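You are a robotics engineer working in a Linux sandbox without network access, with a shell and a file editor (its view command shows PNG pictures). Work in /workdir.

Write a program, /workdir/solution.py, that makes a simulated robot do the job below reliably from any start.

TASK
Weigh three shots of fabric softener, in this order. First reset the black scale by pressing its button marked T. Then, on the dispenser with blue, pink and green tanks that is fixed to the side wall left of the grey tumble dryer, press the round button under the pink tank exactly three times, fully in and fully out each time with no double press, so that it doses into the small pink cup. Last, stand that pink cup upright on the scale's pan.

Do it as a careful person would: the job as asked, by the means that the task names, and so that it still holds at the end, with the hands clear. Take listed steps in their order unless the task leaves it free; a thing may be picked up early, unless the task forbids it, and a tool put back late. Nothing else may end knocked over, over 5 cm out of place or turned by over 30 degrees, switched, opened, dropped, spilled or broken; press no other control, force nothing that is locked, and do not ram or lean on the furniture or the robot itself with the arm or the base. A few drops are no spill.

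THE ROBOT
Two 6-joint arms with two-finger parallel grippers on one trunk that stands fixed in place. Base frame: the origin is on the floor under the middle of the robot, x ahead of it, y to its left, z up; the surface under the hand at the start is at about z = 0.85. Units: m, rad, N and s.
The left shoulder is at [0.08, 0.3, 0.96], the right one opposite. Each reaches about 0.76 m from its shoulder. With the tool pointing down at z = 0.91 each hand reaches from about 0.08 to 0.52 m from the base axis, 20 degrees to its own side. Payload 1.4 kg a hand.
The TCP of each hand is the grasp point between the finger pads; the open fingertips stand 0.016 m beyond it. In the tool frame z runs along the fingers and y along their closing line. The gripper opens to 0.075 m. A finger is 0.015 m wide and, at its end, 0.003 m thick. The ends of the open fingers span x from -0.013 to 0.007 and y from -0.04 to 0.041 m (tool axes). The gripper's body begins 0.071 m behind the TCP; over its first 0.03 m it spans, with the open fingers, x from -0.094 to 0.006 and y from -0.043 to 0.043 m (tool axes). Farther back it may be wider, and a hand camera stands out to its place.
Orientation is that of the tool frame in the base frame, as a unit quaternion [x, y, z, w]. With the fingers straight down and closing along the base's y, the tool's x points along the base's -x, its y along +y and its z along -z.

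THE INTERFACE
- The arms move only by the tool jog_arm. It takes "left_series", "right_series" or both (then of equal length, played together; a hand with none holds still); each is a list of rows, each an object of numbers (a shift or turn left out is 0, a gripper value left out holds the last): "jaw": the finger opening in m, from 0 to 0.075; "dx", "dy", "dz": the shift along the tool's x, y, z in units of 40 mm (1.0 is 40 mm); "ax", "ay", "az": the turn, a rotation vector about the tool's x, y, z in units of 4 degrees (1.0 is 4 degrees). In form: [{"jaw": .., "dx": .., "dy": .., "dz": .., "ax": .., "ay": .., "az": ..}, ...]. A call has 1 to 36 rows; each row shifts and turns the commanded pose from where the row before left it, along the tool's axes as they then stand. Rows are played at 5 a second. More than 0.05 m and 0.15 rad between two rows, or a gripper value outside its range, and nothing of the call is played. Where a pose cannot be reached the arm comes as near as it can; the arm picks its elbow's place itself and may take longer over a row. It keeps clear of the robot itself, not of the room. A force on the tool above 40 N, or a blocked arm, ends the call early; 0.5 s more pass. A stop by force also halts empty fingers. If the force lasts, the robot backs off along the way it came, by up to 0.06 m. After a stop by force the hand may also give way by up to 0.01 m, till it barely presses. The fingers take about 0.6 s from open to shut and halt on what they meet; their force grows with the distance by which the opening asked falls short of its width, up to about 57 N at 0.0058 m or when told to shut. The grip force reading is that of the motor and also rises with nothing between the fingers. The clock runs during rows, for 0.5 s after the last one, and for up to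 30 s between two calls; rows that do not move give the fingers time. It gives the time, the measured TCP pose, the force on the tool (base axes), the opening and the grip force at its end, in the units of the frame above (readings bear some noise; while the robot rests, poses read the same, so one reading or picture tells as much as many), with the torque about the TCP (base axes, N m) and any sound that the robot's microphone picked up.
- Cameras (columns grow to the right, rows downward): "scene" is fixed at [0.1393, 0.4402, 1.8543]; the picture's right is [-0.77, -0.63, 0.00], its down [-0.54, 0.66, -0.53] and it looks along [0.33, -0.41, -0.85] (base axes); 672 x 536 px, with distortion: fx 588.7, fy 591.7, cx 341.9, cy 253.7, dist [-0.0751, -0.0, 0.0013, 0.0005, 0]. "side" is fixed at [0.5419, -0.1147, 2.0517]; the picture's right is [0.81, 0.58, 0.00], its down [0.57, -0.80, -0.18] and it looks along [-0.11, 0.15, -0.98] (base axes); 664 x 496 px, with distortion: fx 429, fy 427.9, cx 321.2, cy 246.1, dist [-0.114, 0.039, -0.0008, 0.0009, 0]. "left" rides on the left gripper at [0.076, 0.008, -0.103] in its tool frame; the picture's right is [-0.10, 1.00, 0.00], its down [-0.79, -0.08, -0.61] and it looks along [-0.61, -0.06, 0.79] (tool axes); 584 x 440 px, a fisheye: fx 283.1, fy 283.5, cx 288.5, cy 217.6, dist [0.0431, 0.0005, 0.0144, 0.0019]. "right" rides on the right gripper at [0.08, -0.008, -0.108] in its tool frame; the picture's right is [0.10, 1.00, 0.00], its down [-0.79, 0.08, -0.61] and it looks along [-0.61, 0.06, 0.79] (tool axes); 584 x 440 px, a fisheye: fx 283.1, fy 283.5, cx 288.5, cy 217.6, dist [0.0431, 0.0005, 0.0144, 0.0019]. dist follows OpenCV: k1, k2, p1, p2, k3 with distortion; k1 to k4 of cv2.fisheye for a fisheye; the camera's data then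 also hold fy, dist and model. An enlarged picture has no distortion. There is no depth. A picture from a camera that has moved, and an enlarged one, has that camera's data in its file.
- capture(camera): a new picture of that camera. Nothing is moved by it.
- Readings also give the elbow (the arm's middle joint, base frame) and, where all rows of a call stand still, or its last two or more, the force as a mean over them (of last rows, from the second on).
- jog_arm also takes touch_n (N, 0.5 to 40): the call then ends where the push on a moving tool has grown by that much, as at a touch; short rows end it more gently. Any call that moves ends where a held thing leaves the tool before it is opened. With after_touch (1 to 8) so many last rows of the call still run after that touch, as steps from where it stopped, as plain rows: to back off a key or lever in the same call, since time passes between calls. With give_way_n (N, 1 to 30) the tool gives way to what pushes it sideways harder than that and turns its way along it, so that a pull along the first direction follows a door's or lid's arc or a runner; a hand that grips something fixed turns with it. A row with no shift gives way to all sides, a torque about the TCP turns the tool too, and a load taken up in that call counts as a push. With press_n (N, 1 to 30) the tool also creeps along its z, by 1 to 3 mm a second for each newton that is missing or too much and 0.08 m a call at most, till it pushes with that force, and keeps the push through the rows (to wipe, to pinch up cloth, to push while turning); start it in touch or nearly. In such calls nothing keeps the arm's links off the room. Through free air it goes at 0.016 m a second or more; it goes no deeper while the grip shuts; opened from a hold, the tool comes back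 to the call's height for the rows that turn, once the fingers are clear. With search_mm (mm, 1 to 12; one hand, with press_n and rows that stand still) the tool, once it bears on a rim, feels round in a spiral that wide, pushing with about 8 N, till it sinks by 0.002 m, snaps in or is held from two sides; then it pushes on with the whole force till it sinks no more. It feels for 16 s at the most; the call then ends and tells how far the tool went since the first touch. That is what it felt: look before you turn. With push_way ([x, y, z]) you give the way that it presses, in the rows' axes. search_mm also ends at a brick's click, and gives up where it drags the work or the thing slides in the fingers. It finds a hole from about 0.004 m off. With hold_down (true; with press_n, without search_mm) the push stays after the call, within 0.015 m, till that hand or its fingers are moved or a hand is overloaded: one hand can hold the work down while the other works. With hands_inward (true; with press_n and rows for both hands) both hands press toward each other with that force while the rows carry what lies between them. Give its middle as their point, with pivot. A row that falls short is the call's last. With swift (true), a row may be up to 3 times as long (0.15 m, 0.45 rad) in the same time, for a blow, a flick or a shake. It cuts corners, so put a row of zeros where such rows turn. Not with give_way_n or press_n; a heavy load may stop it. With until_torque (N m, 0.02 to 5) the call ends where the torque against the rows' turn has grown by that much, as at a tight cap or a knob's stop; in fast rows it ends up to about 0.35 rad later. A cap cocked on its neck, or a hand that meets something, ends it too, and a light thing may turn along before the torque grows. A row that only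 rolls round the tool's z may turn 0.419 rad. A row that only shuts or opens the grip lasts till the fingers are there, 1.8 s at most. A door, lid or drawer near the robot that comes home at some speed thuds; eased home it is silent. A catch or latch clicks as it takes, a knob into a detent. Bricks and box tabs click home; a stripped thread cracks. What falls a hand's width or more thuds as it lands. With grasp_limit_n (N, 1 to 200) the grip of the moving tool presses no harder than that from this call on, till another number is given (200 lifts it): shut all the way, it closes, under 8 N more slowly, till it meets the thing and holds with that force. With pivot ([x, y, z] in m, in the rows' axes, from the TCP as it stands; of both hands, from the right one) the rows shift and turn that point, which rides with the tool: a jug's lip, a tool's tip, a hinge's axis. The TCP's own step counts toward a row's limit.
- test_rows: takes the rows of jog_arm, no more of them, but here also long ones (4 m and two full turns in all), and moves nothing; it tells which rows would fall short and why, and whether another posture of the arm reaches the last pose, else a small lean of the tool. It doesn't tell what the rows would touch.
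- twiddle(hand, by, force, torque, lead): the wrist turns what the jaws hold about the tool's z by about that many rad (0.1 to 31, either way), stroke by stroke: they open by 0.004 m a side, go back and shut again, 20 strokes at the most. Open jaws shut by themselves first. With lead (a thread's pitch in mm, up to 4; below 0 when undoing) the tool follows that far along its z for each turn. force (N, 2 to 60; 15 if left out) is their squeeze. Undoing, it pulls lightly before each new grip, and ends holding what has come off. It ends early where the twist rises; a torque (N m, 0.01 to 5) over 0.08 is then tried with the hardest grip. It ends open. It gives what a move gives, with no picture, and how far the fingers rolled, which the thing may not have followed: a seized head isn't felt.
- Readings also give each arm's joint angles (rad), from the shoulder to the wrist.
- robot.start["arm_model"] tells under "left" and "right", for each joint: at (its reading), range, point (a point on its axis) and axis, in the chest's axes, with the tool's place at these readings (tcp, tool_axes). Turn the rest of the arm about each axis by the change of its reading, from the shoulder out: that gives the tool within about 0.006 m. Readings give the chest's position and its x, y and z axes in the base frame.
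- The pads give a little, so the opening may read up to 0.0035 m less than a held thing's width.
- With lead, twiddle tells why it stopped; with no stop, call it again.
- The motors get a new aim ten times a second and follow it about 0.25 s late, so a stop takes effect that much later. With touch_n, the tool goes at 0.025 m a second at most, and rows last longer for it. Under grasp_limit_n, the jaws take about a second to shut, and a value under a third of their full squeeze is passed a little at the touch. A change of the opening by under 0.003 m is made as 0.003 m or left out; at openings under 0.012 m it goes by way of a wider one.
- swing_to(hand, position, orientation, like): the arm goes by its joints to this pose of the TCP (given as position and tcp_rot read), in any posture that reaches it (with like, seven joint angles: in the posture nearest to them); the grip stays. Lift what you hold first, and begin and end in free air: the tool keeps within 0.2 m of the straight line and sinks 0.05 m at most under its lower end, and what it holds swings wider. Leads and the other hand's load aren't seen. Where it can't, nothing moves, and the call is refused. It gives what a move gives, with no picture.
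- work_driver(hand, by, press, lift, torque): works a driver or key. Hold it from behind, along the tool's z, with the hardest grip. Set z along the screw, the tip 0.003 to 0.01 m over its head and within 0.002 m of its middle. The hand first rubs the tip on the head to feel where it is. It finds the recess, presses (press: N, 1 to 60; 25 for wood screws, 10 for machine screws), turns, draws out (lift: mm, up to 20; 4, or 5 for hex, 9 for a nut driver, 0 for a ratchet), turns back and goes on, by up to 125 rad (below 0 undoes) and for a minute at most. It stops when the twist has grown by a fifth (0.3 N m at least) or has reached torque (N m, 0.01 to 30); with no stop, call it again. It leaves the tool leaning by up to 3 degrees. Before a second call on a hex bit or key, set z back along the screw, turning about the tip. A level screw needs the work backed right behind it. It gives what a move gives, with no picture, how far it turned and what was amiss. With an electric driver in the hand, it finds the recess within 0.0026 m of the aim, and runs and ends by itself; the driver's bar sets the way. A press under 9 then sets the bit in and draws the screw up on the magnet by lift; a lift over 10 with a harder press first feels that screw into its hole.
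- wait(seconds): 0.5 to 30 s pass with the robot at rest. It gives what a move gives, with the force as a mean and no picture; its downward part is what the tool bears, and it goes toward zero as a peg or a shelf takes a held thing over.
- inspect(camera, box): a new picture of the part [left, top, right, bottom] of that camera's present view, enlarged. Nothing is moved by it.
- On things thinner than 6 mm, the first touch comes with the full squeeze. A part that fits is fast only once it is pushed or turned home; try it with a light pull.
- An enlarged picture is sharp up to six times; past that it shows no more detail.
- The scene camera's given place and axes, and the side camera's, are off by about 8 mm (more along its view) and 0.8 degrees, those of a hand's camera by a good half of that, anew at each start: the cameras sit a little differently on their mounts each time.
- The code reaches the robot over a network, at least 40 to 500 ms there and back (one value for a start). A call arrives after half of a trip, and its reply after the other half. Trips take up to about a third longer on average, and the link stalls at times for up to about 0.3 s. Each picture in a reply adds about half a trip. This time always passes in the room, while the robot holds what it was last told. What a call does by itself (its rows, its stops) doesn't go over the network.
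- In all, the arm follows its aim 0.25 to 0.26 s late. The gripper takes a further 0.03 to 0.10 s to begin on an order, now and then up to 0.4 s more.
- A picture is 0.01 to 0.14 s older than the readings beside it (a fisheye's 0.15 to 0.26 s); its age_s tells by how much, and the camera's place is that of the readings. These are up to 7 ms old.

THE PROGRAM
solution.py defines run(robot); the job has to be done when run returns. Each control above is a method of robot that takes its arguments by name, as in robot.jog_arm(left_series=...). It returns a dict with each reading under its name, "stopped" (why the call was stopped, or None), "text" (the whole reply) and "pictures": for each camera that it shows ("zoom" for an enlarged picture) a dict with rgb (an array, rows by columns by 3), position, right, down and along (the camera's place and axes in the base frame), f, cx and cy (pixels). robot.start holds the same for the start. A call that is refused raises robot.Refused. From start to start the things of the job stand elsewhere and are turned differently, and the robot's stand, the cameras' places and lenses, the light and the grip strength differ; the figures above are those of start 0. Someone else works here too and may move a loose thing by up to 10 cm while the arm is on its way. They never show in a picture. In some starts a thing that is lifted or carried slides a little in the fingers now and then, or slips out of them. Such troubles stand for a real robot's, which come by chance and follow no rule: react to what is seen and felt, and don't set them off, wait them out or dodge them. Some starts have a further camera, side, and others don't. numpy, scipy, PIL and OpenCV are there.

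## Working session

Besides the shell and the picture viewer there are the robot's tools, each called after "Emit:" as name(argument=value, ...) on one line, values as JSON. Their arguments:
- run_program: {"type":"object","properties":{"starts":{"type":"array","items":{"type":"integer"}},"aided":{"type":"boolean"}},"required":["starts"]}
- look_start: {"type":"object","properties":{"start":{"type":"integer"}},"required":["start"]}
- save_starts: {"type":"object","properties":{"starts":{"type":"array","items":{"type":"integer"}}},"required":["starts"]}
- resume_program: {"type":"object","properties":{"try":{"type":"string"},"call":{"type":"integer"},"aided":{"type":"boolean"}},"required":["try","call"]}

Start 0 reads:
clock: 0.0
left_position: [0.3056, 0.3005, 0.8846]
left_tcp_rot: [0.0, 1.0, -0.003, 0.001]
left_wrist_force: [-0.7, 0.4, 0.0]
left_wrist_torque: [0.01, -0.02, 0.03]
left_finger_gap: 0.075
left_gripper_force: 0.0
left_joint angles: [-0.005, 0.138, 0.0, 2.066, 0.935, 1.566, -0.005]
left_elbow: [0.1161, 0.3001, 1.221]
right_position: [0.394, -0.2998, 0.8849]
right_tcp_rot: [-0.001, 1.0, 0.003, -0.007]
right_wrist_force: [-0.5, 0.7, 0.7]
right_wrist_torque: [-0.01, -0.01, 0.0]
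right_finger_gap: 0.075
right_gripper_force: 0.1
right_joint angles: [-0.002, 0.469, 0.0, 1.628, 1.058, 1.564, -0.003]
right_elbow: [0.1989, -0.3, 1.1959]
chest position: [-0.0, -0.0001, 0.9598]
chest axes: [[1.0, 0.0, 0.0], [0.0, 1.0, 0.0], [0.0, 0.0, 1.0]]
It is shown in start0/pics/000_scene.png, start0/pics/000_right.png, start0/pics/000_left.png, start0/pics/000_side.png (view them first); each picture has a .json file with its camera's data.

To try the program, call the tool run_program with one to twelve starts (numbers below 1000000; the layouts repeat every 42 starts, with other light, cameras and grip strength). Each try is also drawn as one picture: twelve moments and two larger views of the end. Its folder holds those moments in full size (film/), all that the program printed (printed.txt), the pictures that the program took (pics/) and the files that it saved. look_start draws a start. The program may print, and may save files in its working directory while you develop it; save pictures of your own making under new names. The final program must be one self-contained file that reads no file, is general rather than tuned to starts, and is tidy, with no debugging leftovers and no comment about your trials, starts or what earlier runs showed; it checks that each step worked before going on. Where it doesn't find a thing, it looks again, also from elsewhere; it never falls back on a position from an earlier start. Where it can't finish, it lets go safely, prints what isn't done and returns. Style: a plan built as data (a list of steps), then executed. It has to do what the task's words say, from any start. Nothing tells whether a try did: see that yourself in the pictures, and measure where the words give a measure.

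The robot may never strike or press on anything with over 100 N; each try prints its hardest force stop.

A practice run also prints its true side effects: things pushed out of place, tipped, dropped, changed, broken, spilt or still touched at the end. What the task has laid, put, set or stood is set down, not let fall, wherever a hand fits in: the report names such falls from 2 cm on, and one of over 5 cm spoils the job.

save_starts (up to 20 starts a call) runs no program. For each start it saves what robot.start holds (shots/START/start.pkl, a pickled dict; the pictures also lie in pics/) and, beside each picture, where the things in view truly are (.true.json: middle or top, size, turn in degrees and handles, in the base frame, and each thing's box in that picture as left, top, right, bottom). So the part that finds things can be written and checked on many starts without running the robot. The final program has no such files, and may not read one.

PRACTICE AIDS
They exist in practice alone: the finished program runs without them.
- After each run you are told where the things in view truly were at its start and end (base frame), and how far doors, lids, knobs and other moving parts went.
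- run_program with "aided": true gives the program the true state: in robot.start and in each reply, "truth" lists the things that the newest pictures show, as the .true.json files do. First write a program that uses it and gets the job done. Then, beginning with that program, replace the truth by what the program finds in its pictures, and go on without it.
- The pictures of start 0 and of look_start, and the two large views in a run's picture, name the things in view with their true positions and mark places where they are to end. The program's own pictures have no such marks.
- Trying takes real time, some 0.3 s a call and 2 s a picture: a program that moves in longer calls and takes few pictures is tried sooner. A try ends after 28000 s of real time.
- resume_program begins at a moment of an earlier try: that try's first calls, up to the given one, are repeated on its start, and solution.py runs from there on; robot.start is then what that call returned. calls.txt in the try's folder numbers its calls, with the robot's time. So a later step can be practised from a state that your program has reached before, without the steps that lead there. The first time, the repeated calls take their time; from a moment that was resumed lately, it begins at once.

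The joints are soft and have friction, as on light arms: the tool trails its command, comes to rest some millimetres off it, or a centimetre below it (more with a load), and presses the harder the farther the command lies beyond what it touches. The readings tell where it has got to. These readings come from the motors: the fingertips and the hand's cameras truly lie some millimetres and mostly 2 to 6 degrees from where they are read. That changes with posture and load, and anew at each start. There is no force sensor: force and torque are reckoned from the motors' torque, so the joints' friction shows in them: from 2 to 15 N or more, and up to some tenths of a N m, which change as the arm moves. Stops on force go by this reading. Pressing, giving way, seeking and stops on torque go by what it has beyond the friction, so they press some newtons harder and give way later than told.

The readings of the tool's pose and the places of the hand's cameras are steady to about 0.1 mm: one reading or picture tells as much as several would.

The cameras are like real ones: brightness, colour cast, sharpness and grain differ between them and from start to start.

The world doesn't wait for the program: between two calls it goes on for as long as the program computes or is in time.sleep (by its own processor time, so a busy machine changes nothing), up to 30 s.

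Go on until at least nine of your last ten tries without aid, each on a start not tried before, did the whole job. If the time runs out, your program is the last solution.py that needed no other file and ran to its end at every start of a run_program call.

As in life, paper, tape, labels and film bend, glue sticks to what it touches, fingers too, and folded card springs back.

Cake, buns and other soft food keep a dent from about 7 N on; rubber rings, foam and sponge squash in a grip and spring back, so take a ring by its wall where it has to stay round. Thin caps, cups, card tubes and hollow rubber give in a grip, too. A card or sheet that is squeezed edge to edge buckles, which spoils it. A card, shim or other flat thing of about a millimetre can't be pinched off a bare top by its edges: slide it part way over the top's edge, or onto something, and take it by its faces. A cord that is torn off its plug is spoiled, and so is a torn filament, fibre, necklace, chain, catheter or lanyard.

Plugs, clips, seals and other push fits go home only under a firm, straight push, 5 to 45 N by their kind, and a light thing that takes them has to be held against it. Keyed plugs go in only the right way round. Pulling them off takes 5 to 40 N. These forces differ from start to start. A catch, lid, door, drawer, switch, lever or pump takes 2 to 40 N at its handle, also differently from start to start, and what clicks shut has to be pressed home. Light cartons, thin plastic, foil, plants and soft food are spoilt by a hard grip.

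```bash
cd /workdir; ls -laR . | head -50; cat start0/pics/*.json; nproc; free -g; python3 -c "import cv2, numpy, scipy; print(cv2.__version__, numpy.__version__, scipy.__version__)"; pip list 2>/dev/null
```

```text
.:
total 16
drwxr-xr-x  4 agent agent 4096 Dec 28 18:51 .
drwxr-xr-x 22 root  root  4096 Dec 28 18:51 ..
drwxr-xr-x  2 agent agent 4096 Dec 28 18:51 pics
drwxr-xr-x  3 agent agent 4096 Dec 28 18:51 start0

./pics:
total 8
drwxr-xr-x 2 agent agent 4096 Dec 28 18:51 .
drwxr-xr-x 4 agent agent 4096 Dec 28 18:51 ..

./start0:
total 12
drwxr-xr-x 3 agent agent 4096 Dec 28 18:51 .
drwxr-xr-x 4 agent agent 4096 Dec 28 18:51 ..
drwxr-xr-x 2 agent agent 4096 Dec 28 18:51 pics

./start0/pics:
total 1668
drwxr-xr-x 2 agent agent   4096 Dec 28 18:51 .
drwxr-xr-x 3 agent agent   4096 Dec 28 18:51 ..
-rw-r--r-- 1 agent agent    271 Jan  1  1970 000_left.json
-rw-r--r-- 1 agent agent 380684 Jan  1  1970 000_left.png
-rw-r--r-- 1 agent agent    272 Jan  1  1970 000_right.json
-rw-r--r-- 1 agent agent 377503 Jan  1  1970 000_right.png
-rw-r--r-- 1 agent agent    274 Jan  1  1970 000_scene.json
-rw-r--r-- 1 agent agent 444863 Jan  1  1970 000_scene.png
-rw-r--r-- 1 agent agent    275 Jan  1  1970 000_side.json
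-rw-r--r-- 1 agent agent 471699 Jan  1  1970 000_side.png
{"position": [0.2307, 0.307, 0.9883], "right": [0.0977, 0.9951, -0.0067], "down": [0.7866, -0.073, 0.6131], "along": [0.6097, -0.0652, -0.79], "f": 283.1, "cx": 288.5, "cy": 217.6, "fy": 283.5, "dist": [0.0431, 0.0005, 0.0144, 0.0019], "model": "fisheye", "age_s": 0.221}{"position": [0.3156, -0.307, 0.9929], "right": [-0.0986, 0.9951, 0.0064], "down": [0.7958, 0.075, 0.6009], "along": [0.5975, 0.0644, -0.7993], "f": 283.1, "cx": 288.5, "cy": 217.6, "fy": 283.5, "dist": [0.0431, 0.0005, 0.0144, 0.0019], "model": "fisheye", "age_s": 0.238}{"position": [0.1393, 0.4402, 1.8543], "right": [-0.7731, -0.6343, 0.0], "down": [-0.5392, 0.6572, -0.5266], "along": [0.334, -0.4071, -0.8501], "f": 588.7, "cx": 341.9, "cy": 253.7, "fy": 591.7, "dist": [-0.0751, -0.0, 0.0013, 0.0005, 0], "model": "radial", "age_s": 0.091}{"position": [0.5419, -0.1147, 2.0517], "right": [0.8116, 0.5843, 0.0], "down": [0.5742, -0.7976, -0.1847], "along": [-0.1079, 0.1499, -0.9828], "f": 429.0, "cx": 321.2, "cy": 246.1, "fy": 427.9, "dist": [-0.114, 0.039, -0.0008, 0.0009, 0], "model": "radial", "age_s": 0.102}2
               total        used        free      shared  buff/cache   available
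Mem:               3           0           3           0           0           3
Swap:              0           0           0
4.12.0 2.3.5 1.16.1
```

View /workdir/start0/pics/000_scene.png

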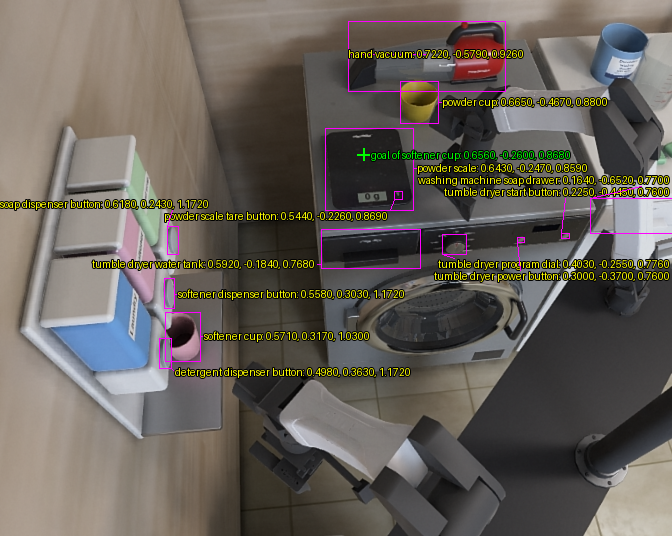

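View /workdir/start0/pics/000_right.png

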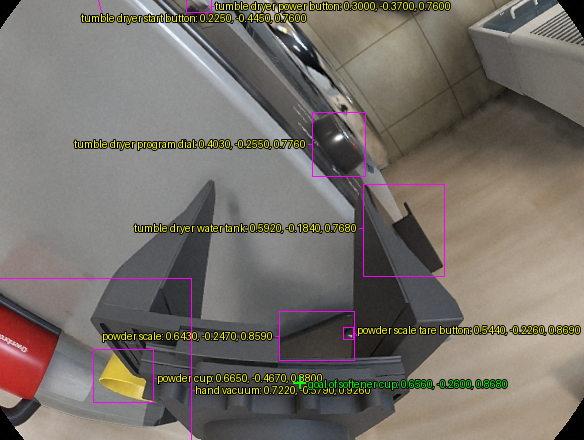

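View /workdir/start0/pics/000_left.png

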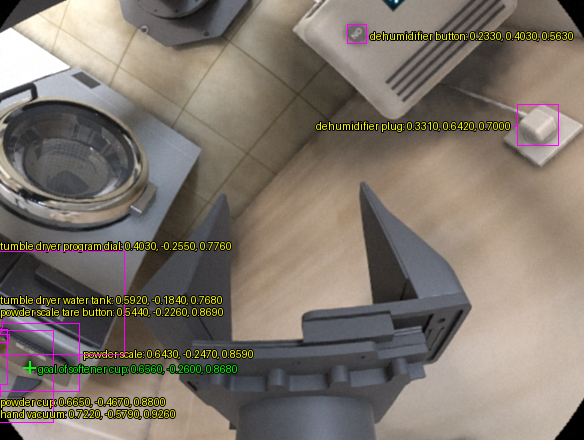

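View /workdir/start0/pics/000_side.png

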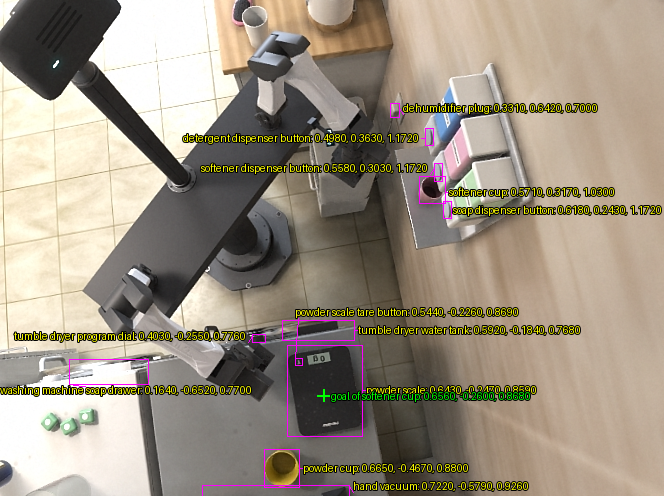

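Emit:
save_starts(starts=[0,1,2,3,4,5,6,7,8,9,10,11,12,13,14,15,16,17,18,19])

```text
shots/0: start.pkl, pics/000_scene.true.json, pics/000_right.true.json, pics/000_left.true.json, pics/000_side.true.json
shots/1: start.pkl, pics/000_scene.true.json, pics/000_right.true.json, pics/000_left.true.json, pics/000_side.true.json
shots/2: start.pkl, pics/000_scene.true.json, pics/000_right.true.json, pics/000_left.true.json, pics/000_side.true.json
shots/3: start.pkl, pics/000_scene.true.json, pics/000_right.true.json, pics/000_left.true.json, pics/000_side.true.json
shots/4: start.pkl, pics/000_scene.true.json, pics/000_right.true.json, pics/000_left.true.json, pics/000_side.true.json
shots/5: start.pkl, pics/000_scene.true.json, pics/000_right.true.json, pics/000_left.true.json, pics/000_side.true.json
shots/6: start.pkl, pics/000_scene.true.json, pics/000_right.true.json, pics/000_left.true.json, pics/000_side.true.json
shots/7: start.pkl, pics/000_scene.true.json, pics/000_right.true.json, pics/000_left.true.json, pics/000_side.true.json
shots/8: start.pkl, pics/000_scene.true.json, pics/000_right.true.json, pics/000_left.true.json, pics/000_side.true.json
shots/9: start.pkl, pics/000_scene.true.json, pics/000_right.true.json, pics/000_left.true.json, pics/000_side.true.json
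shots/10: start.pkl, pics/000_scene.true.json, pics/000_right.true.json, pics/000_left.true.json, pics/000_side.true.json
shots/11: start.pkl, pics/000_scene.true.json, pics/000_right.true.json, pics/000_left.true.json, pics/000_side.true.json
shots/12: start.pkl, pics/000_scene.true.json, pics/000_right.true.json, pics/000_left.true.json, pics/000_side.true.json
shots/13: start.pkl, pics/000_scene.true.json, pics/000_right.true.json, pics/000_left.true.json, pics/000_side.true.json
shots/14: start.pkl, pics/000_scene.true.json, pics/000_right.true.json, pics/000_left.true.json, pics/000_side.true.json
shots/15: start.pkl, pics/000_scene.true.json, pics/000_right.true.json, pics/000_left.true.json, pics/000_side.true.json
shots/16: start.pkl, pics/000_scene.true.json, pics/000_right.true.json, pics/000_left.true.json, pics/000_side.true.json
shots/17: start.pkl, pics/000_scene.true.json, pics/000_right.true.json, pics/000_left.true.json, pics/000_side.true.json
shots/18: start.pkl, pics/000_scene.true.json, pics/000_right.true.json, pics/000_left.true.json, pics/000_side.true.json
shots/19: start.pkl, pics/000_scene.true.json, pics/000_right.true.json, pics/000_left.true.json, pics/000_side.true.json
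```

```bash
cd /workdir; ls shots/0 shots/0/pics; cat shots/0/pics/000_scene.true.json; echo; python3 -c "
import pickle
s=pickle.load(open('shots/0/start.pkl','rb'))
for k,v in s.items():
    if k=='pictures':
        for c,p in v.items(): print(c,{a:(b if a!='rgb' else b.shape) for a,b in p.items()})
    else: print(k,repr(v))
"
```

```text
shots/0:
pics
start.pkl

shots/0/pics:
000_left.json
000_left.png
000_left.true.json
000_right.json
000_right.png
000_right.true.json
000_scene.json
000_scene.png
000_scene.true.json
000_side.json
000_side.png
000_side.true.json
{"time_s": 0.0, "things": [{"name": "powder scale tare button", "centre": [0.544, -0.226, 0.869], "handles": [[0.544, -0.226, 0.871]], "moves": "slides", "axis": [0.0, 0.0, -1.0], "now": -0.0, "shut_open": [0.0, 0.002], "box": [394, 191, 402, 199]}, {"name": "softener dispenser button", "centre": [0.558, 0.303, 1.172], "handles": [[0.556, 0.302, 1.172]], "moves": "slides", "axis": [0.71, 0.71, 0.0], "now": -0.0, "shut_open": [0.0, 0.005], "box": [164, 278, 174, 308]}, {"name": "softener cup", "centre": [0.571, 0.317, 1.03], "size": [0.06, 0.057, 0.06], "yaw": -135.0, "tilt": 0, "foot_top_z": [1.0, 1.06], "box": [165, 312, 200, 361]}, {"name": "powder scale pan", "top": [0.656, -0.26, 0.868], "size": [0.146, 0.14], "yaw": -135.0}, {"name": "tumble dryer program dial", "centre": [0.403, -0.255, 0.776], "handles": [[0.402, -0.254, 0.776]], "moves": "turns", "axis": [0.71, -0.71, 0.0], "pivot": [0.411, -0.262, 0.776], "now": 0.0, "shut_open": [0.0, 315.0], "box": [442, 234, 466, 254]}, {"name": "tumble dryer power button", "centre": [0.3, -0.37, 0.76], "handles": [[0.298, -0.369, 0.76]], "moves": "slides", "axis": [0.71, -0.71, 0.0], "now": -0.0, "shut_open": [0.0, 0.002], "box": [517, 237, 524, 242]}, {"name":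 "tumble dryer start button", "centre": [0.225, -0.445, 0.76], "handles": [[0.224, -0.443, 0.76]], "moves": "slides", "axis": [0.71, -0.71, 0.0], "now": -0.0, "shut_open": [0.0, 0.002], "box": [561, 233, 569, 238]}, {"name": "powder scale", "centre": [0.643, -0.247, 0.859], "size": [0.17, 0.22, 0.018], "yaw": -135.0, "tilt": 0, "foot_top_z": [0.85, 0.868], "box": [325, 128, 413, 210]}, {"name": "tumble dryer water tank", "centre": [0.592, -0.184, 0.768], "handles": [[0.525, -0.115, 0.751]], "moves": "slides", "axis": [-0.71, 0.71, 0.0], "now": 0.0, "shut_open": [0.0, 0.2], "box": [321, 229, 420, 268]}, {"name": "powder cup", "centre": [0.665, -0.467, 0.88], "size": [0.088, 0.084, 0.06], "yaw": -135.0, "tilt": 0, "foot_top_z": [0.85, 0.91], "box": [400, 81, 438, 123]}, {"name": "dehumidifier button", "centre": [0.233, 0.403, 0.563], "handles": [[0.233, 0.403, 0.565]], "moves": "slides", "axis": [0.0, 0.0, -1.0], "now": -0.0, "shut_open": [0.0, 0.003]}, {"name": "detergent dispenser button", "centre": [0.498, 0.363, 1.172], "handles": [[0.496, 0.362, 1.172]], "moves": "slides", "axis": [0.71, 0.71, 0.0], "now": -0.0, "shut_open": [0.0, 0.005], "box": [159, 338, 171, 368]}, {"name": "dehumidifier plug", "centre": [0.331, 0.642, 0.7], "size": [0.036, 0.04, 0.043], "yaw": -45.0, "tilt": 90, "foot_top_z": [0.68, 0.72]}, {"name": "soap dispenser button", "centre": [0.618, 0.243, 1.172], "handles": [[0.616, 0.241, 1.172]], "moves": "slides", "axis": [0.71, 0.71, 0.0], "now": -0.0, "shut_open": [0.0, 0.005], "box": [167, 226, 178, 254]}, {"name": "hand vacuum", "centre": [0.722, -0.579, 0.926], "size": [0.381, 0.104, 0.154], "yaw": -135.0, "tilt": 1, "foot_top_z": [0.846, 1.006], "handles": [[0.635, -0.666, 0.988]], "box": [348, 21, 505, 91]}, {"name": "washing machine soap drawer",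 "centre": [0.164, -0.652, 0.77], "handles": [[0.093, -0.574, 0.751]], "moves": "slides", "axis": [-0.71, 0.71, 0.0], "now": 0.0, "shut_open": [0.0, 0.2], "box": [590, 198, 692, 233]}]}
stopped None
text 'clock: 0.0\nleft_position: [0.3056, 0.3005, 0.8846]\nleft_tcp_rot: [0.0, 1.0, -0.003, 0.001]\nleft_wrist_force: [-0.7, 0.4, 0.0]\nleft_wrist_torque: [0.01, -0.02, 0.03]\nleft_finger_gap: 0.075\nleft_gripper_force: 0.0\nleft_joint angles: [-0.005, 0.138, 0.0, 2.066, 0.935, 1.566, -0.005]\nleft_elbow: [0.1161, 0.3001, 1.221]\nright_position: [0.394, -0.2998, 0.8849]\nright_tcp_rot: [-0.001, 1.0, 0.003, -0.007]\nright_wrist_force: [-0.5, 0.7, 0.7]\nright_wrist_torque: [-0.01, -0.01, 0.0]\nright_finger_gap: 0.075\nright_gripper_force: 0.1\nright_joint angles: [-0.002, 0.469, 0.0, 1.628, 1.058, 1.564, -0.003]\nright_elbow: [0.1989, -0.3, 1.1959]\nchest position: [-0.0, -0.0001, 0.9598]\nchest axes: [[1.0, 0.0, 0.0], [0.0, 1.0, 0.0], [0.0, 0.0, 1.0]]'
clock 0.0
left_position [0.3056, 0.3005, 0.8846]
left_tcp_rot [0.0, 1.0, -0.003, 0.001]
left_wrist_force [-0.7, 0.4, 0.0]
left_wrist_torque [0.01, -0.02, 0.03]
left_finger_gap 0.075
left_gripper_force 0.0
left_joint angles [-0.005, 0.138, 0.0, 2.066, 0.935, 1.566, -0.005]
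left_elbow [0.1161, 0.3001, 1.221]
right_position [0.394, -0.2998, 0.8849]
right_tcp_rot [-0.001, 1.0, 0.003, -0.007]
right_wrist_force [-0.5, 0.7, 0.7]
right_wrist_torque [-0.01, -0.01, 0.0]
right_finger_gap 0.075
right_gripper_force 0.1
right_joint angles [-0.002, 0.469, 0.0, 1.628, 1.058, 1.564, -0.003]
right_elbow [0.1989, -0.3, 1.1959]
chest position [-0.0, -0.0001, 0.9598]
chest axes [[1.0, 0.0, 0.0], [0.0, 1.0, 0.0], [0.0, 0.0, 1.0]]
scene {'position': array([0.1393, 0.4402, 1.8543]), 'right': array([-0.7731, -0.6343,  0.    ]), 'down': array([-0.5392,  0.6572, -0.5266]), 'along': array([ 0.334 , -0.4071, -0.8501]), 'f': 588.7, 'cx': 341.9, 'cy': 253.7, 'fy': 591.7, 'dist': array([-0.0751, -0.    ,  0.0013,  0.0005,  0.    ]), 'model': 'radial', 'age_s': 0.091, 'rgb': (536, 672, 3)}
right {'position': array([ 0.3156, -0.307 ,  0.9929]), 'right': array([-0.0986,  0.9951,  0.0064]), 'down': array([0.7958, 0.075 , 0.6009]), 'along': array([ 0.5975,  0.0644, -0.7993]), 'f': 283.1, 'cx': 288.5, 'cy': 217.6, 'fy': 283.5, 'dist': array([0.0431, 0.0005, 0.0144, 0.0019]), 'model': 'fisheye', 'age_s': 0.238, 'rgb': (440, 584, 3)}
left {'position': array([0.2307, 0.307 , 0.9883]), 'right': array([ 0.0977,  0.9951, -0.0067]), 'down': array([ 0.7866, -0.073 ,  0.6131]), 'along': array([ 0.6097, -0.0652, -0.79  ]), 'f': 283.1, 'cx': 288.5, 'cy': 217.6, 'fy': 283.5, 'dist': array([0.0431, 0.0005, 0.0144, 0.0019]), 'model': 'fisheye', 'age_s': 0.221, 'rgb': (440, 584, 3)}
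side {'position': array([ 0.5419, -0.1147,  2.0517]), 'right': array([0.8116, 0.5843, 0.    ]), 'down': array([ 0.5742, -0.7976, -0.1847]), 'along': array([-0.1079,  0.1499, -0.9828]), 'f': 429.0, 'cx': 321.2, 'cy': 246.1, 'fy': 427.9, 'dist': array([-0.114 ,  0.039 , -0.0008,  0.0009,  0.    ]), 'model': 'radial', 'age_s': 0.102, 'rgb': (496, 664, 3)}
arm_model {'left': {'at': [-0.00506, 0.1384, 0.0, 2.06577, 0.93602, 1.56521, -0.00489], 'range': [[-2.58309, 3.01942], [-1.53589, 2.05949], [0.0, 0.0], [0.03491, 3.05433], [-1.53589, 1.53589], [0.03491, 3.10669], [-2.05949, 2.05949]], 'point': [[0.06, 0.3, -0.0409], [0.08, 0.3001, 0.0], [0.08, 0.3001, 0.0], [0.1164, 0.3003, 0.2615], [0.3494, 0.3014, 0.1648], [0.389, 0.3017, 0.0909], [0.3496, 0.3013, 0.0555]], 'axis': [[0.0, 0.0, -1.0], [-0.005, 1.0, 0.0], [0.0, 0.0, 0.0], [-0.005, 1.0, 0.0], [-0.005, 1.0, 0.0], [1.0, 0.005, 0.0014], [-0.0014, 0.0055, 1.0]], 'slides': [False, False, False, False, False, False, False], 'tcp': [0.3057, 0.3005, -0.0755], 'tool_axes': [[-1.0, -0.0002, -0.0014], [-0.0002, 1.0, -0.0055], [0.0014, -0.0055, -1.0]]}, 'right': {'at': [-0.00227, 0.4688, 0.0, 1.62857, 1.05802, 1.56451, -0.00367], 'range': [[-2.58309, 3.01942], [-1.53589, 2.05949], [0.0, 0.0], [0.03491, 3.05433], [-1.53589, 1.53589], [0.03491, 3.10669], [-2.05949, 2.05949]], 'point': [[0.06, -0.3, -0.0409], [0.08, -0.3, 0.0], [0.08, -0.3, 0.0], [0.1993, -0.3003, 0.2355], [0.4413, -0.3008, 0.1642], [0.4797, -0.3009, 0.0897], [0.4397, -0.3006, 0.055]], 'axis': [[0.0, 0.0, 1.0], [0.0022, 1.0, 0.0], [0.0, 0.0, 0.0], [0.0022, 1.0, 0.0], [0.0022, 1.0, 0.0], [-0.9999, 0.0022, 0.0138], [-0.0138, 0.0064, -0.9999]], 'slides': [False, False, False, False, False, False, False], 'tcp': [0.3939, -0.2998, -0.0754], 'tool_axes': [[-0.9999, -0.0015, 0.0138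], [-0.0014, 1.0, 0.0064], [-0.0138, 0.0064, -0.9999]]}}
```

Emit:
save_starts(starts=[20,21,22,23,24,25,26,27,28,29,30,31])

```text
shots/20: start.pkl, pics/000_scene.true.json, pics/000_right.true.json, pics/000_left.true.json, pics/000_side.true.json
shots/21: start.pkl, pics/000_scene.true.json, pics/000_right.true.json, pics/000_left.true.json, pics/000_side.true.json
shots/22: start.pkl, pics/000_scene.true.json, pics/000_right.true.json, pics/000_left.true.json, pics/000_side.true.json
shots/23: start.pkl, pics/000_scene.true.json, pics/000_right.true.json, pics/000_left.true.json, pics/000_side.true.json
shots/24: start.pkl, pics/000_scene.true.json, pics/000_right.true.json, pics/000_left.true.json, pics/000_side.true.json
shots/25: start.pkl, pics/000_scene.true.json, pics/000_right.true.json, pics/000_left.true.json, pics/000_side.true.json
shots/26: start.pkl, pics/000_scene.true.json, pics/000_right.true.json, pics/000_left.true.json, pics/000_side.true.json
shots/27: start.pkl, pics/000_scene.true.json, pics/000_right.true.json, pics/000_left.true.json, pics/000_side.true.json
shots/28: start.pkl, pics/000_scene.true.json, pics/000_right.true.json, pics/000_left.true.json, pics/000_side.true.json
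shots/29: start.pkl, pics/000_scene.true.json, pics/000_right.true.json, pics/000_left.true.json, pics/000_side.true.json
shots/30: start.pkl, pics/000_scene.true.json, pics/000_right.true.json, pics/000_left.true.json, pics/000_side.true.json
shots/31: start.pkl, pics/000_scene.true.json, pics/000_right.true.json, pics/000_left.true.json, pics/000_side.true.json
```

```bash
cd /workdir; cat > mont.py <<'E'
import pickle, json, sys, numpy as np, cv2, glob, os
def load(s): return pickle.load(open(f'shots/{s}/start.pkl','rb'))
def truth(s):
    T={}
    for f in glob.glob(f'shots/{s}/pics/*.true.json'):
        for t in json.load(open(f))['things']: T.setdefault(t['name'],t)
    return T
def montage(ims,cols,w,h,name,labels=None):
    rows=(len(ims)+cols-1)//cols
    M=np.zeros((rows*h,cols*w,3),np.uint8)
    for i,im in enumerate(ims):
        s=min(w/im.shape[1],h/im.shape[0])
        r=cv2.resize(im,None,fx=s,fy=s,interpolation=cv2.INTER_AREA if s<1 else cv2.INTER_CUBIC)[:h,:w].copy()
        if labels: cv2.putText(r,str(labels[i]),(4,18),0,0.6,(255,255,0),2)
        M[(i//cols)*h:(i//cols)*h+r.shape[0],(i%cols)*w:(i%cols)*w+r.shape[1]]=r
    cv2.imwrite(name,M[...,::-1])
if __name__=='__main__':
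    os.makedirs('my',exist_ok=True)
    for k in range(0,32,12):
        ss=list(range(k,min(k+12,32)))
        montage([load(s)['pictures']['scene']['rgb'] for s in ss],4,480,384,f'my/scene{k}.png',ss)
    for s in range(32):
        S=load(s);T=truth(s)
        g=lambda n,k='centre':T[n][k] if n in T else None
        print(s,'side' in S['pictures'],'btn',g('softener dispenser button'),g('softener dispenser button','axis'),'cup',g('softener cup'),'scale',g('powder scale'),g('powder scale','yaw'),'T',g('powder scale tare button'),'pc',g('powder cup'))
    for s in range(32):
        S=load(s);p=S['pictures']['scene']
        print(s,S['left_position'],S['right_position'],S['chest position'],p['position'],p['along'],p['f'],p['rgb'].shape,S['pictures']['left']['rgb'].shape,S['pictures']['left']['f'],S['pictures']['left']['model'])
E
python3 mont.py
```

```text
0 True btn [0.558, 0.303, 1.172] [0.71, 0.71, 0.0] cup [0.571, 0.317, 1.03] scale [0.643, -0.247, 0.859] -135.0 T [0.544, -0.226, 0.869] pc [0.665, -0.467, 0.88]
1 True btn [0.558, 0.303, 1.172] [0.71, 0.71, 0.0] cup [0.571, 0.317, 1.03] scale [0.643, -0.247, 0.859] -135.0 T [0.544, -0.226, 0.869] pc [0.665, -0.467, 0.88]
2 True btn [0.558, 0.303, 1.172] [0.71, 0.71, 0.0] cup [0.571, 0.317, 1.03] scale [0.643, -0.247, 0.859] -135.0 T [0.544, -0.226, 0.869] pc [0.665, -0.467, 0.88]
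3 True btn [0.558, 0.303, 1.172] [0.71, 0.71, 0.0] cup [0.571, 0.317, 1.03] scale [0.643, -0.247, 0.859] -135.0 T [0.544, -0.226, 0.869] pc [0.665, -0.467, 0.88]
4 True btn [0.558, 0.303, 1.172] [0.71, 0.71, 0.0] cup [0.571, 0.317, 1.03] scale [0.643, -0.247, 0.859] -135.0 T [0.544, -0.226, 0.869] pc [0.665, -0.467, 0.88]
5 True btn [0.558, 0.303, 1.172] [0.71, 0.71, 0.0] cup [0.571, 0.317, 1.03] scale [0.643, -0.247, 0.859] -135.0 T [0.544, -0.226, 0.869] pc [0.665, -0.467, 0.88]
6 True btn [0.558, 0.303, 1.172] [0.71, 0.71, 0.0] cup [0.571, 0.317, 1.03] scale [0.643, -0.247, 0.859] -135.0 T [0.544, -0.226, 0.869] pc [0.665, -0.467, 0.88]
7 True btn [0.558, 0.303, 1.172] [0.71, 0.71, 0.0] cup [0.571, 0.317, 1.03] scale [0.643, -0.247, 0.859] -135.0 T [0.544, -0.226, 0.869] pc [0.665, -0.467, 0.88]
8 True btn [0.558, 0.303, 1.172] [0.71, 0.71, 0.0] cup [0.571, 0.317, 1.03] scale [0.643, -0.247, 0.859] -135.0 T [0.544, -0.226, 0.869] pc [0.665, -0.467, 0.88]
9 True btn [0.558, 0.303, 1.172] [0.71, 0.71, 0.0] cup [0.571, 0.317, 1.03] scale [0.643, -0.247, 0.859] -135.0 T [0.544, -0.226, 0.869] pc [0.665, -0.467, 0.88]
10 True btn [0.558, 0.303, 1.172] [0.71, 0.71, 0.0] cup [0.571, 0.317, 1.03] scale [0.643, -0.247, 0.859] -135.0 T [0.544, -0.226, 0.869] pc [0.665, -0.467, 0.88]
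11 True btn [0.558, 0.303, 1.172] [0.71, 0.71, 0.0] cup [0.571, 0.317, 1.03] scale [0.643, -0.247, 0.859] -135.0 T [0.544, -0.226, 0.869] pc [0.665, -0.467, 0.88]
12 True btn [0.558, 0.303, 1.172] [0.71, 0.71, 0.0] cup [0.571, 0.317, 1.03] scale [0.643, -0.247, 0.859] -135.0 T [0.544, -0.226, 0.869] pc [0.665, -0.467, 0.88]
13 True btn [0.558, 0.303, 1.172] [0.71, 0.71, 0.0] cup [0.571, 0.317, 1.03] scale [0.643, -0.247, 0.859] -135.0 T [0.544, -0.226, 0.869] pc [0.665, -0.467, 0.88]
14 True btn [0.558, 0.303, 1.172] [0.71, 0.71, 0.0] cup [0.571, 0.317, 1.03] scale [0.643, -0.247, 0.859] -135.0 T [0.544, -0.226, 0.869] pc [0.665, -0.467, 0.88]
15 True btn [0.593, 0.409, 1.172] [0.71, 0.71, 0.0] cup [0.607, 0.423, 1.03] scale [0.679, -0.141, 0.859] -135.0 T [0.579, -0.12, 0.869] pc [0.7, -0.361, 0.88]
16 True btn [0.558, 0.303, 1.172] [0.71, 0.71, 0.0] cup [0.571, 0.317, 1.03] scale [0.643, -0.247, 0.859] -135.0 T [0.544, -0.226, 0.869] pc [0.665, -0.467, 0.88]
17 True btn [0.558, 0.303, 1.172] [0.71, 0.71, 0.0] cup [0.571, 0.317, 1.03] scale [0.643, -0.247, 0.859] -135.0 T [0.544, -0.226, 0.869] pc [0.665, -0.467, 0.88]
18 True btn [0.558, 0.303, 1.172] [0.71, 0.71, 0.0] cup [0.571, 0.317, 1.03] scale [0.643, -0.247, 0.859] -135.0 T [0.544, -0.226, 0.869] pc [0.665, -0.467, 0.88]
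19 True btn [0.593, 0.339, 1.172] [0.71, 0.71, 0.0] cup [0.607, 0.352, 1.03] scale [0.679, -0.212, 0.859] -135.0 T [0.579, -0.19, 0.869] pc [0.7, -0.431, 0.88]
20 True btn [0.558, 0.303, 1.172] [0.71, 0.71, 0.0] cup [0.571, 0.317, 1.03] scale [0.643, -0.247, 0.859] -135.0 T [0.544, -0.226, 0.869] pc [0.665, -0.467, 0.88]
21 True btn [0.523, 0.268, 1.172] [0.71, 0.71, 0.0] cup [0.536, 0.281, 1.03] scale [0.608, -0.283, 0.859] -135.0 T [0.508, -0.261, 0.869] pc [0.629, -0.502, 0.88]
22 True btn [0.558, 0.303, 1.172] [0.71, 0.71, 0.0] cup [0.571, 0.317, 1.03] scale [0.643, -0.247, 0.859] -135.0 T [0.544, -0.226, 0.869] pc [0.665, -0.467, 0.88]
23 True btn [0.558, 0.303, 1.172] [0.71, 0.71, 0.0] cup [0.571, 0.317, 1.03] scale [0.643, -0.247, 0.859] -135.0 T [0.544, -0.226, 0.869] pc [0.665, -0.467, 0.88]
24 True btn [0.558, 0.303, 1.172] [0.71, 0.71, 0.0] cup [0.571, 0.317, 1.03] scale [0.643, -0.247, 0.859] -135.0 T [0.544, -0.226, 0.869] pc [0.665, -0.467, 0.88]
25 True btn [0.558, 0.303, 1.172] [0.71, 0.71, 0.0] cup [0.571, 0.317, 1.03] scale [0.643, -0.247, 0.859] -135.0 T [0.544, -0.226, 0.869] pc [0.665, -0.467, 0.88]
26 True btn [0.523, 0.268, 1.172] [0.71, 0.71, 0.0] cup [0.536, 0.281, 1.03] scale [0.608, -0.283, 0.859] -135.0 T [0.508, -0.261, 0.869] pc [0.629, -0.502, 0.88]
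27 True btn [0.558, 0.303, 1.172] [0.71, 0.71, 0.0] cup [0.571, 0.317, 1.03] scale [0.643, -0.247, 0.859] -135.0 T [0.544, -0.226, 0.869] pc [0.665, -0.467, 0.88]
28 True btn [0.558, 0.303, 1.172] [0.71, 0.71, 0.0] cup [0.571, 0.317, 1.03] scale [0.643, -0.247, 0.859] -135.0 T [0.544, -0.226, 0.869] pc [0.665, -0.467, 0.88]
29 True btn [0.558, 0.303, 1.172] [0.71, 0.71, 0.0] cup [0.571, 0.317, 1.03] scale [0.643, -0.247, 0.859] -135.0 T [0.544, -0.226, 0.869] pc [0.665, -0.467, 0.88]
30 True btn [0.558, 0.303, 1.172] [0.71, 0.71, 0.0] cup [0.571, 0.317, 1.03] scale [0.643, -0.247, 0.859] -135.0 T [0.544, -0.226, 0.869] pc [0.665, -0.467, 0.88]
31 True btn [0.487, 0.233, 1.172] [0.71, 0.71, 0.0] cup [0.501, 0.246, 1.03] scale [0.573, -0.318, 0.859] -135.0 T [0.473, -0.296, 0.869] pc [0.594, -0.537, 0.88]
0 [0.3056, 0.3005, 0.8846] [0.394, -0.2998, 0.8849] [-0.0, -0.0001, 0.9598] [0.1393 0.4402 1.8543] [ 0.334  -0.4071 -0.8501] 588.7 (536, 672, 3) (440, 584, 3) 283.1 fisheye
1 [0.3067, 0.3015, 0.8852] [0.3984, -0.2974, 0.8844] [-0.0002, -0.0, 0.9601] [-0.1514  0.8317  1.8266] [ 0.4717 -0.6147 -0.6322] 690.5 (536, 672, 3) (440, 584, 3) 283.1 fisheye
2 [0.3061, 0.3007, 0.8847] [0.3974, -0.301, 0.8843] [-0.0001, -0.0, 0.9599] [0.1804 0.6116 1.7339] [ 0.3203 -0.6343 -0.7036] 690.5 (536, 672, 3) (440, 584, 3) 283.1 fisheye
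3 [0.3063, 0.2997, 0.8846] [0.3971, -0.2976, 0.8843] [0.0001, 0.0001, 0.9601] [ 0.4829 -0.7328  1.7   ] [-0.0171  0.7561 -0.6543] 456.6 (536, 672, 3) (440, 584, 3) 283.1 fisheye
4 [0.305, 0.3013, 0.8845] [0.397, -0.3027, 0.8843] [-0.0, -0.0, 0.9599] [0.1386 0.4869 1.8227] [ 0.3332 -0.4534 -0.8267] 587.5 (536, 672, 3) (440, 584, 3) 283.1 fisheye
5 [0.3021, 0.3022, 0.8912] [0.3973, -0.3011, 0.8844] [-0.0, -0.0001, 0.9598] [ 0.7694 -0.4651  1.8901] [-0.3272  0.4522 -0.8297] 451.5 (536, 672, 3) (440, 584, 3) 283.1 fisheye
6 [0.3083, 0.2996, 0.8852] [0.3971, -0.2998, 0.8844] [0.0, 0.0, 0.9598] [6.0000e-04 5.6420e-01 1.6478e+00] [ 0.4942 -0.5559 -0.6684] 561.2 (536, 672, 3) (440, 584, 3) 283.1 fisheye
7 [0.3025, 0.2992, 0.8864] [0.3957, -0.3028, 0.8848] [-0.0, -0.0, 0.9601] [ 0.908  -0.3441  1.8918] [-0.4505  0.3534 -0.8199] 467.6 (536, 672, 3) (440, 584, 3) 283.1 fisheye
8 [0.3058, 0.3018, 0.8851] [0.394, -0.3024, 0.8847] [-0.0, 0.0001, 0.96] [0.0862 0.6147 1.6699] [ 0.3967 -0.5953 -0.6988] 578.6 (536, 672, 3) (440, 584, 3) 283.1 fisheye
9 [0.3051, 0.2986, 0.8843] [0.3945, -0.2973, 0.8844] [-0.0001, -0.0001, 0.9602] [0.1488 0.4896 1.8237] [ 0.3241 -0.4579 -0.8278] 588.4 (536, 672, 3) (440, 584, 3) 283.1 fisheye
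10 [0.3086, 0.2995, 0.8852] [0.397, -0.3014, 0.8842] [-0.0, 0.0001, 0.96] [0.0582 0.741  2.0587] [ 0.3004 -0.5342 -0.7902] 690.5 (536, 672, 3) (440, 584, 3) 283.1 fisheye
11 [0.3072, 0.2999, 0.8852] [0.3979, -0.2969, 0.8843] [0.0001, -0.0, 0.96] [0.1623 0.492  1.8288] [ 0.31   -0.4607 -0.8316] 587.6 (536, 672, 3) (440, 584, 3) 283.1 fisheye
12 [0.3062, 0.3008, 0.8855] [0.3978, -0.2984, 0.8845] [0.0001, -0.0001, 0.96] [-0.0877  0.5123  1.6106] [ 0.6095 -0.5013 -0.6142] 539.8 (536, 672, 3) (440, 584, 3) 283.1 fisheye
13 [0.3067, 0.2993, 0.8847] [0.3973, -0.3014, 0.8844] [0.0, 0.0, 0.9599] [0.1436 0.5882 1.737 ] [ 0.3293 -0.5581 -0.7616] 590.2 (536, 672, 3) (440, 584, 3) 283.1 fisheye
14 [0.3066, 0.3002, 0.8856] [0.3993, -0.2995, 0.8847] [-0.0, -0.0001, 0.9599] [0.1537 0.5213 1.8017] [ 0.3188 -0.4902 -0.8112] 589.8 (536, 672, 3) (440, 584, 3) 283.1 fisheye
15 [0.397, 0.2988, 0.8854] [0.399, -0.3003, 0.8848] [0.0001, -0.0001, 0.9601] [-1.0000e-03  5.3040e-01  1.7034e+00] [ 0.5619 -0.4421 -0.6991] 670.6 (536, 672, 3) (440, 584, 3) 283.1 fisheye
16 [0.3057, 0.2983, 0.8848] [0.393, -0.2999, 0.8846] [-0.0, -0.0, 0.9598] [ 0.771  -0.4923  1.8714] [-0.3266  0.4787 -0.815 ] 450.0 (536, 672, 3) (440, 584, 3) 283.1 fisheye
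17 [0.3064, 0.301, 0.885] [0.3981, -0.3024, 0.8845] [0.0, -0.0001, 0.96] [0.2366 0.4546 1.8872] [ 0.2595 -0.4743 -0.8413] 690.5 (536, 672, 3) (440, 584, 3) 283.1 fisheye
18 [0.3079, 0.3023, 0.8847] [0.3981, -0.303, 0.8846] [0.0, -0.0001, 0.9599] [0.0995 0.5176 1.7751] [ 0.3738 -0.4846 -0.7908] 586.7 (536, 672, 3) (440, 584, 3) 283.1 fisheye
19 [0.397, 0.2986, 0.8862] [0.3983, -0.2995, 0.8848] [0.0001, -0.0, 0.9599] [0.0977 0.4797 1.7856] [ 0.4361 -0.4365 -0.7869] 654.9 (536, 672, 3) (440, 584, 3) 283.1 fisheye
20 [0.306, 0.3021, 0.8847] [0.3971, -0.3014, 0.8842] [0.0001, 0.0, 0.9601] [0.101  0.4313 1.84  ] [ 0.3727 -0.3968 -0.8388] 588.3 (536, 672, 3) (440, 584, 3) 283.1 fisheye
21 [0.3068, 0.2984, 0.8844] [0.3966, -0.2975, 0.8843] [0.0002, -0.0, 0.9601] [-0.0294 -1.3202  2.0857] [ 0.2757  0.7696 -0.5759] 690.5 (536, 672, 3) (440, 584, 3) 283.1 fisheye
22 [0.3061, 0.2992, 0.8849] [0.3968, -0.2994, 0.8844] [0.0, 0.0001, 0.9601] [0.1252 0.6873 1.6017] [ 0.3717 -0.6911 -0.6199] 543.0 (536, 672, 3) (440, 584, 3) 283.1 fisheye
23 [0.3062, 0.2988, 0.8849] [0.3964, -0.2997, 0.8846] [-0.0001, -0.0, 0.9599] [0.1672 0.543  1.7903] [ 0.3049 -0.5127 -0.8026] 591.1 (536, 672, 3) (440, 584, 3) 283.1 fisheye
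24 [0.306, 0.3007, 0.885] [0.3981, -0.3009, 0.8845] [0.0001, -0.0001, 0.9601] [0.0834 0.4776 1.7958] [ 0.3909 -0.4443 -0.8061] 589.4 (536, 672, 3) (440, 584, 3) 283.1 fisheye
25 [0.3085, 0.3009, 0.8849] [0.3935, -0.2975, 0.8842] [-0.0002, -0.0, 0.9601] [0.038  0.4845 1.757 ] [ 0.4386 -0.4532 -0.776 ] 598.2 (536, 672, 3) (440, 584, 3) 283.1 fisheye
26 [0.3065, 0.3008, 0.8843] [0.3966, -0.3031, 0.8843] [-0.0001, 0.0, 0.9601] [0.0592 0.3954 1.8438] [ 0.4332 -0.449  -0.7815] 690.5 (536, 672, 3) (440, 584, 3) 283.1 fisheye
27 [0.3063, 0.3009, 0.8849] [0.3976, -0.3019, 0.8845] [-0.0001, 0.0, 0.9599] [0.1022 0.5436 1.7544] [ 0.3714 -0.5113 -0.775 ] 588.2 (536, 672, 3) (440, 584, 3) 283.1 fisheye
28 [0.3068, 0.3009, 0.8849] [0.3969, -0.2996, 0.8845] [0.0001, 0.0, 0.9601] [-0.1014  0.8067  1.8985] [ 0.4263 -0.5873 -0.688 ] 690.5 (536, 672, 3) (440, 584, 3) 283.1 fisheye
29 [0.306, 0.3011, 0.8841] [0.3978, -0.3012, 0.8839] [0.0, 0.0002, 0.96] [-0.1854  0.7113  1.9237] [ 0.4893 -0.5153 -0.7036] 690.5 (536, 672, 3) (440, 584, 3) 283.1 fisheye
30 [0.307, 0.2995, 0.8848] [0.3957, -0.3003, 0.8842] [-0.0001, -0.0001, 0.96] [0.0363 0.4716 1.7658] [ 0.4404 -0.4399 -0.7827] 599.2 (536, 672, 3) (440, 584, 3) 283.1 fisheye
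31 [0.3031, 0.243, 0.8884] [0.293, -0.5673, 0.8867] [-0.0, 0.0, 0.9601] [-0.0626 -0.501   1.9225] [ 0.3926  0.4201 -0.8182] 459.9 (536, 672, 3) (440, 584, 3) 283.1 fisheye
```

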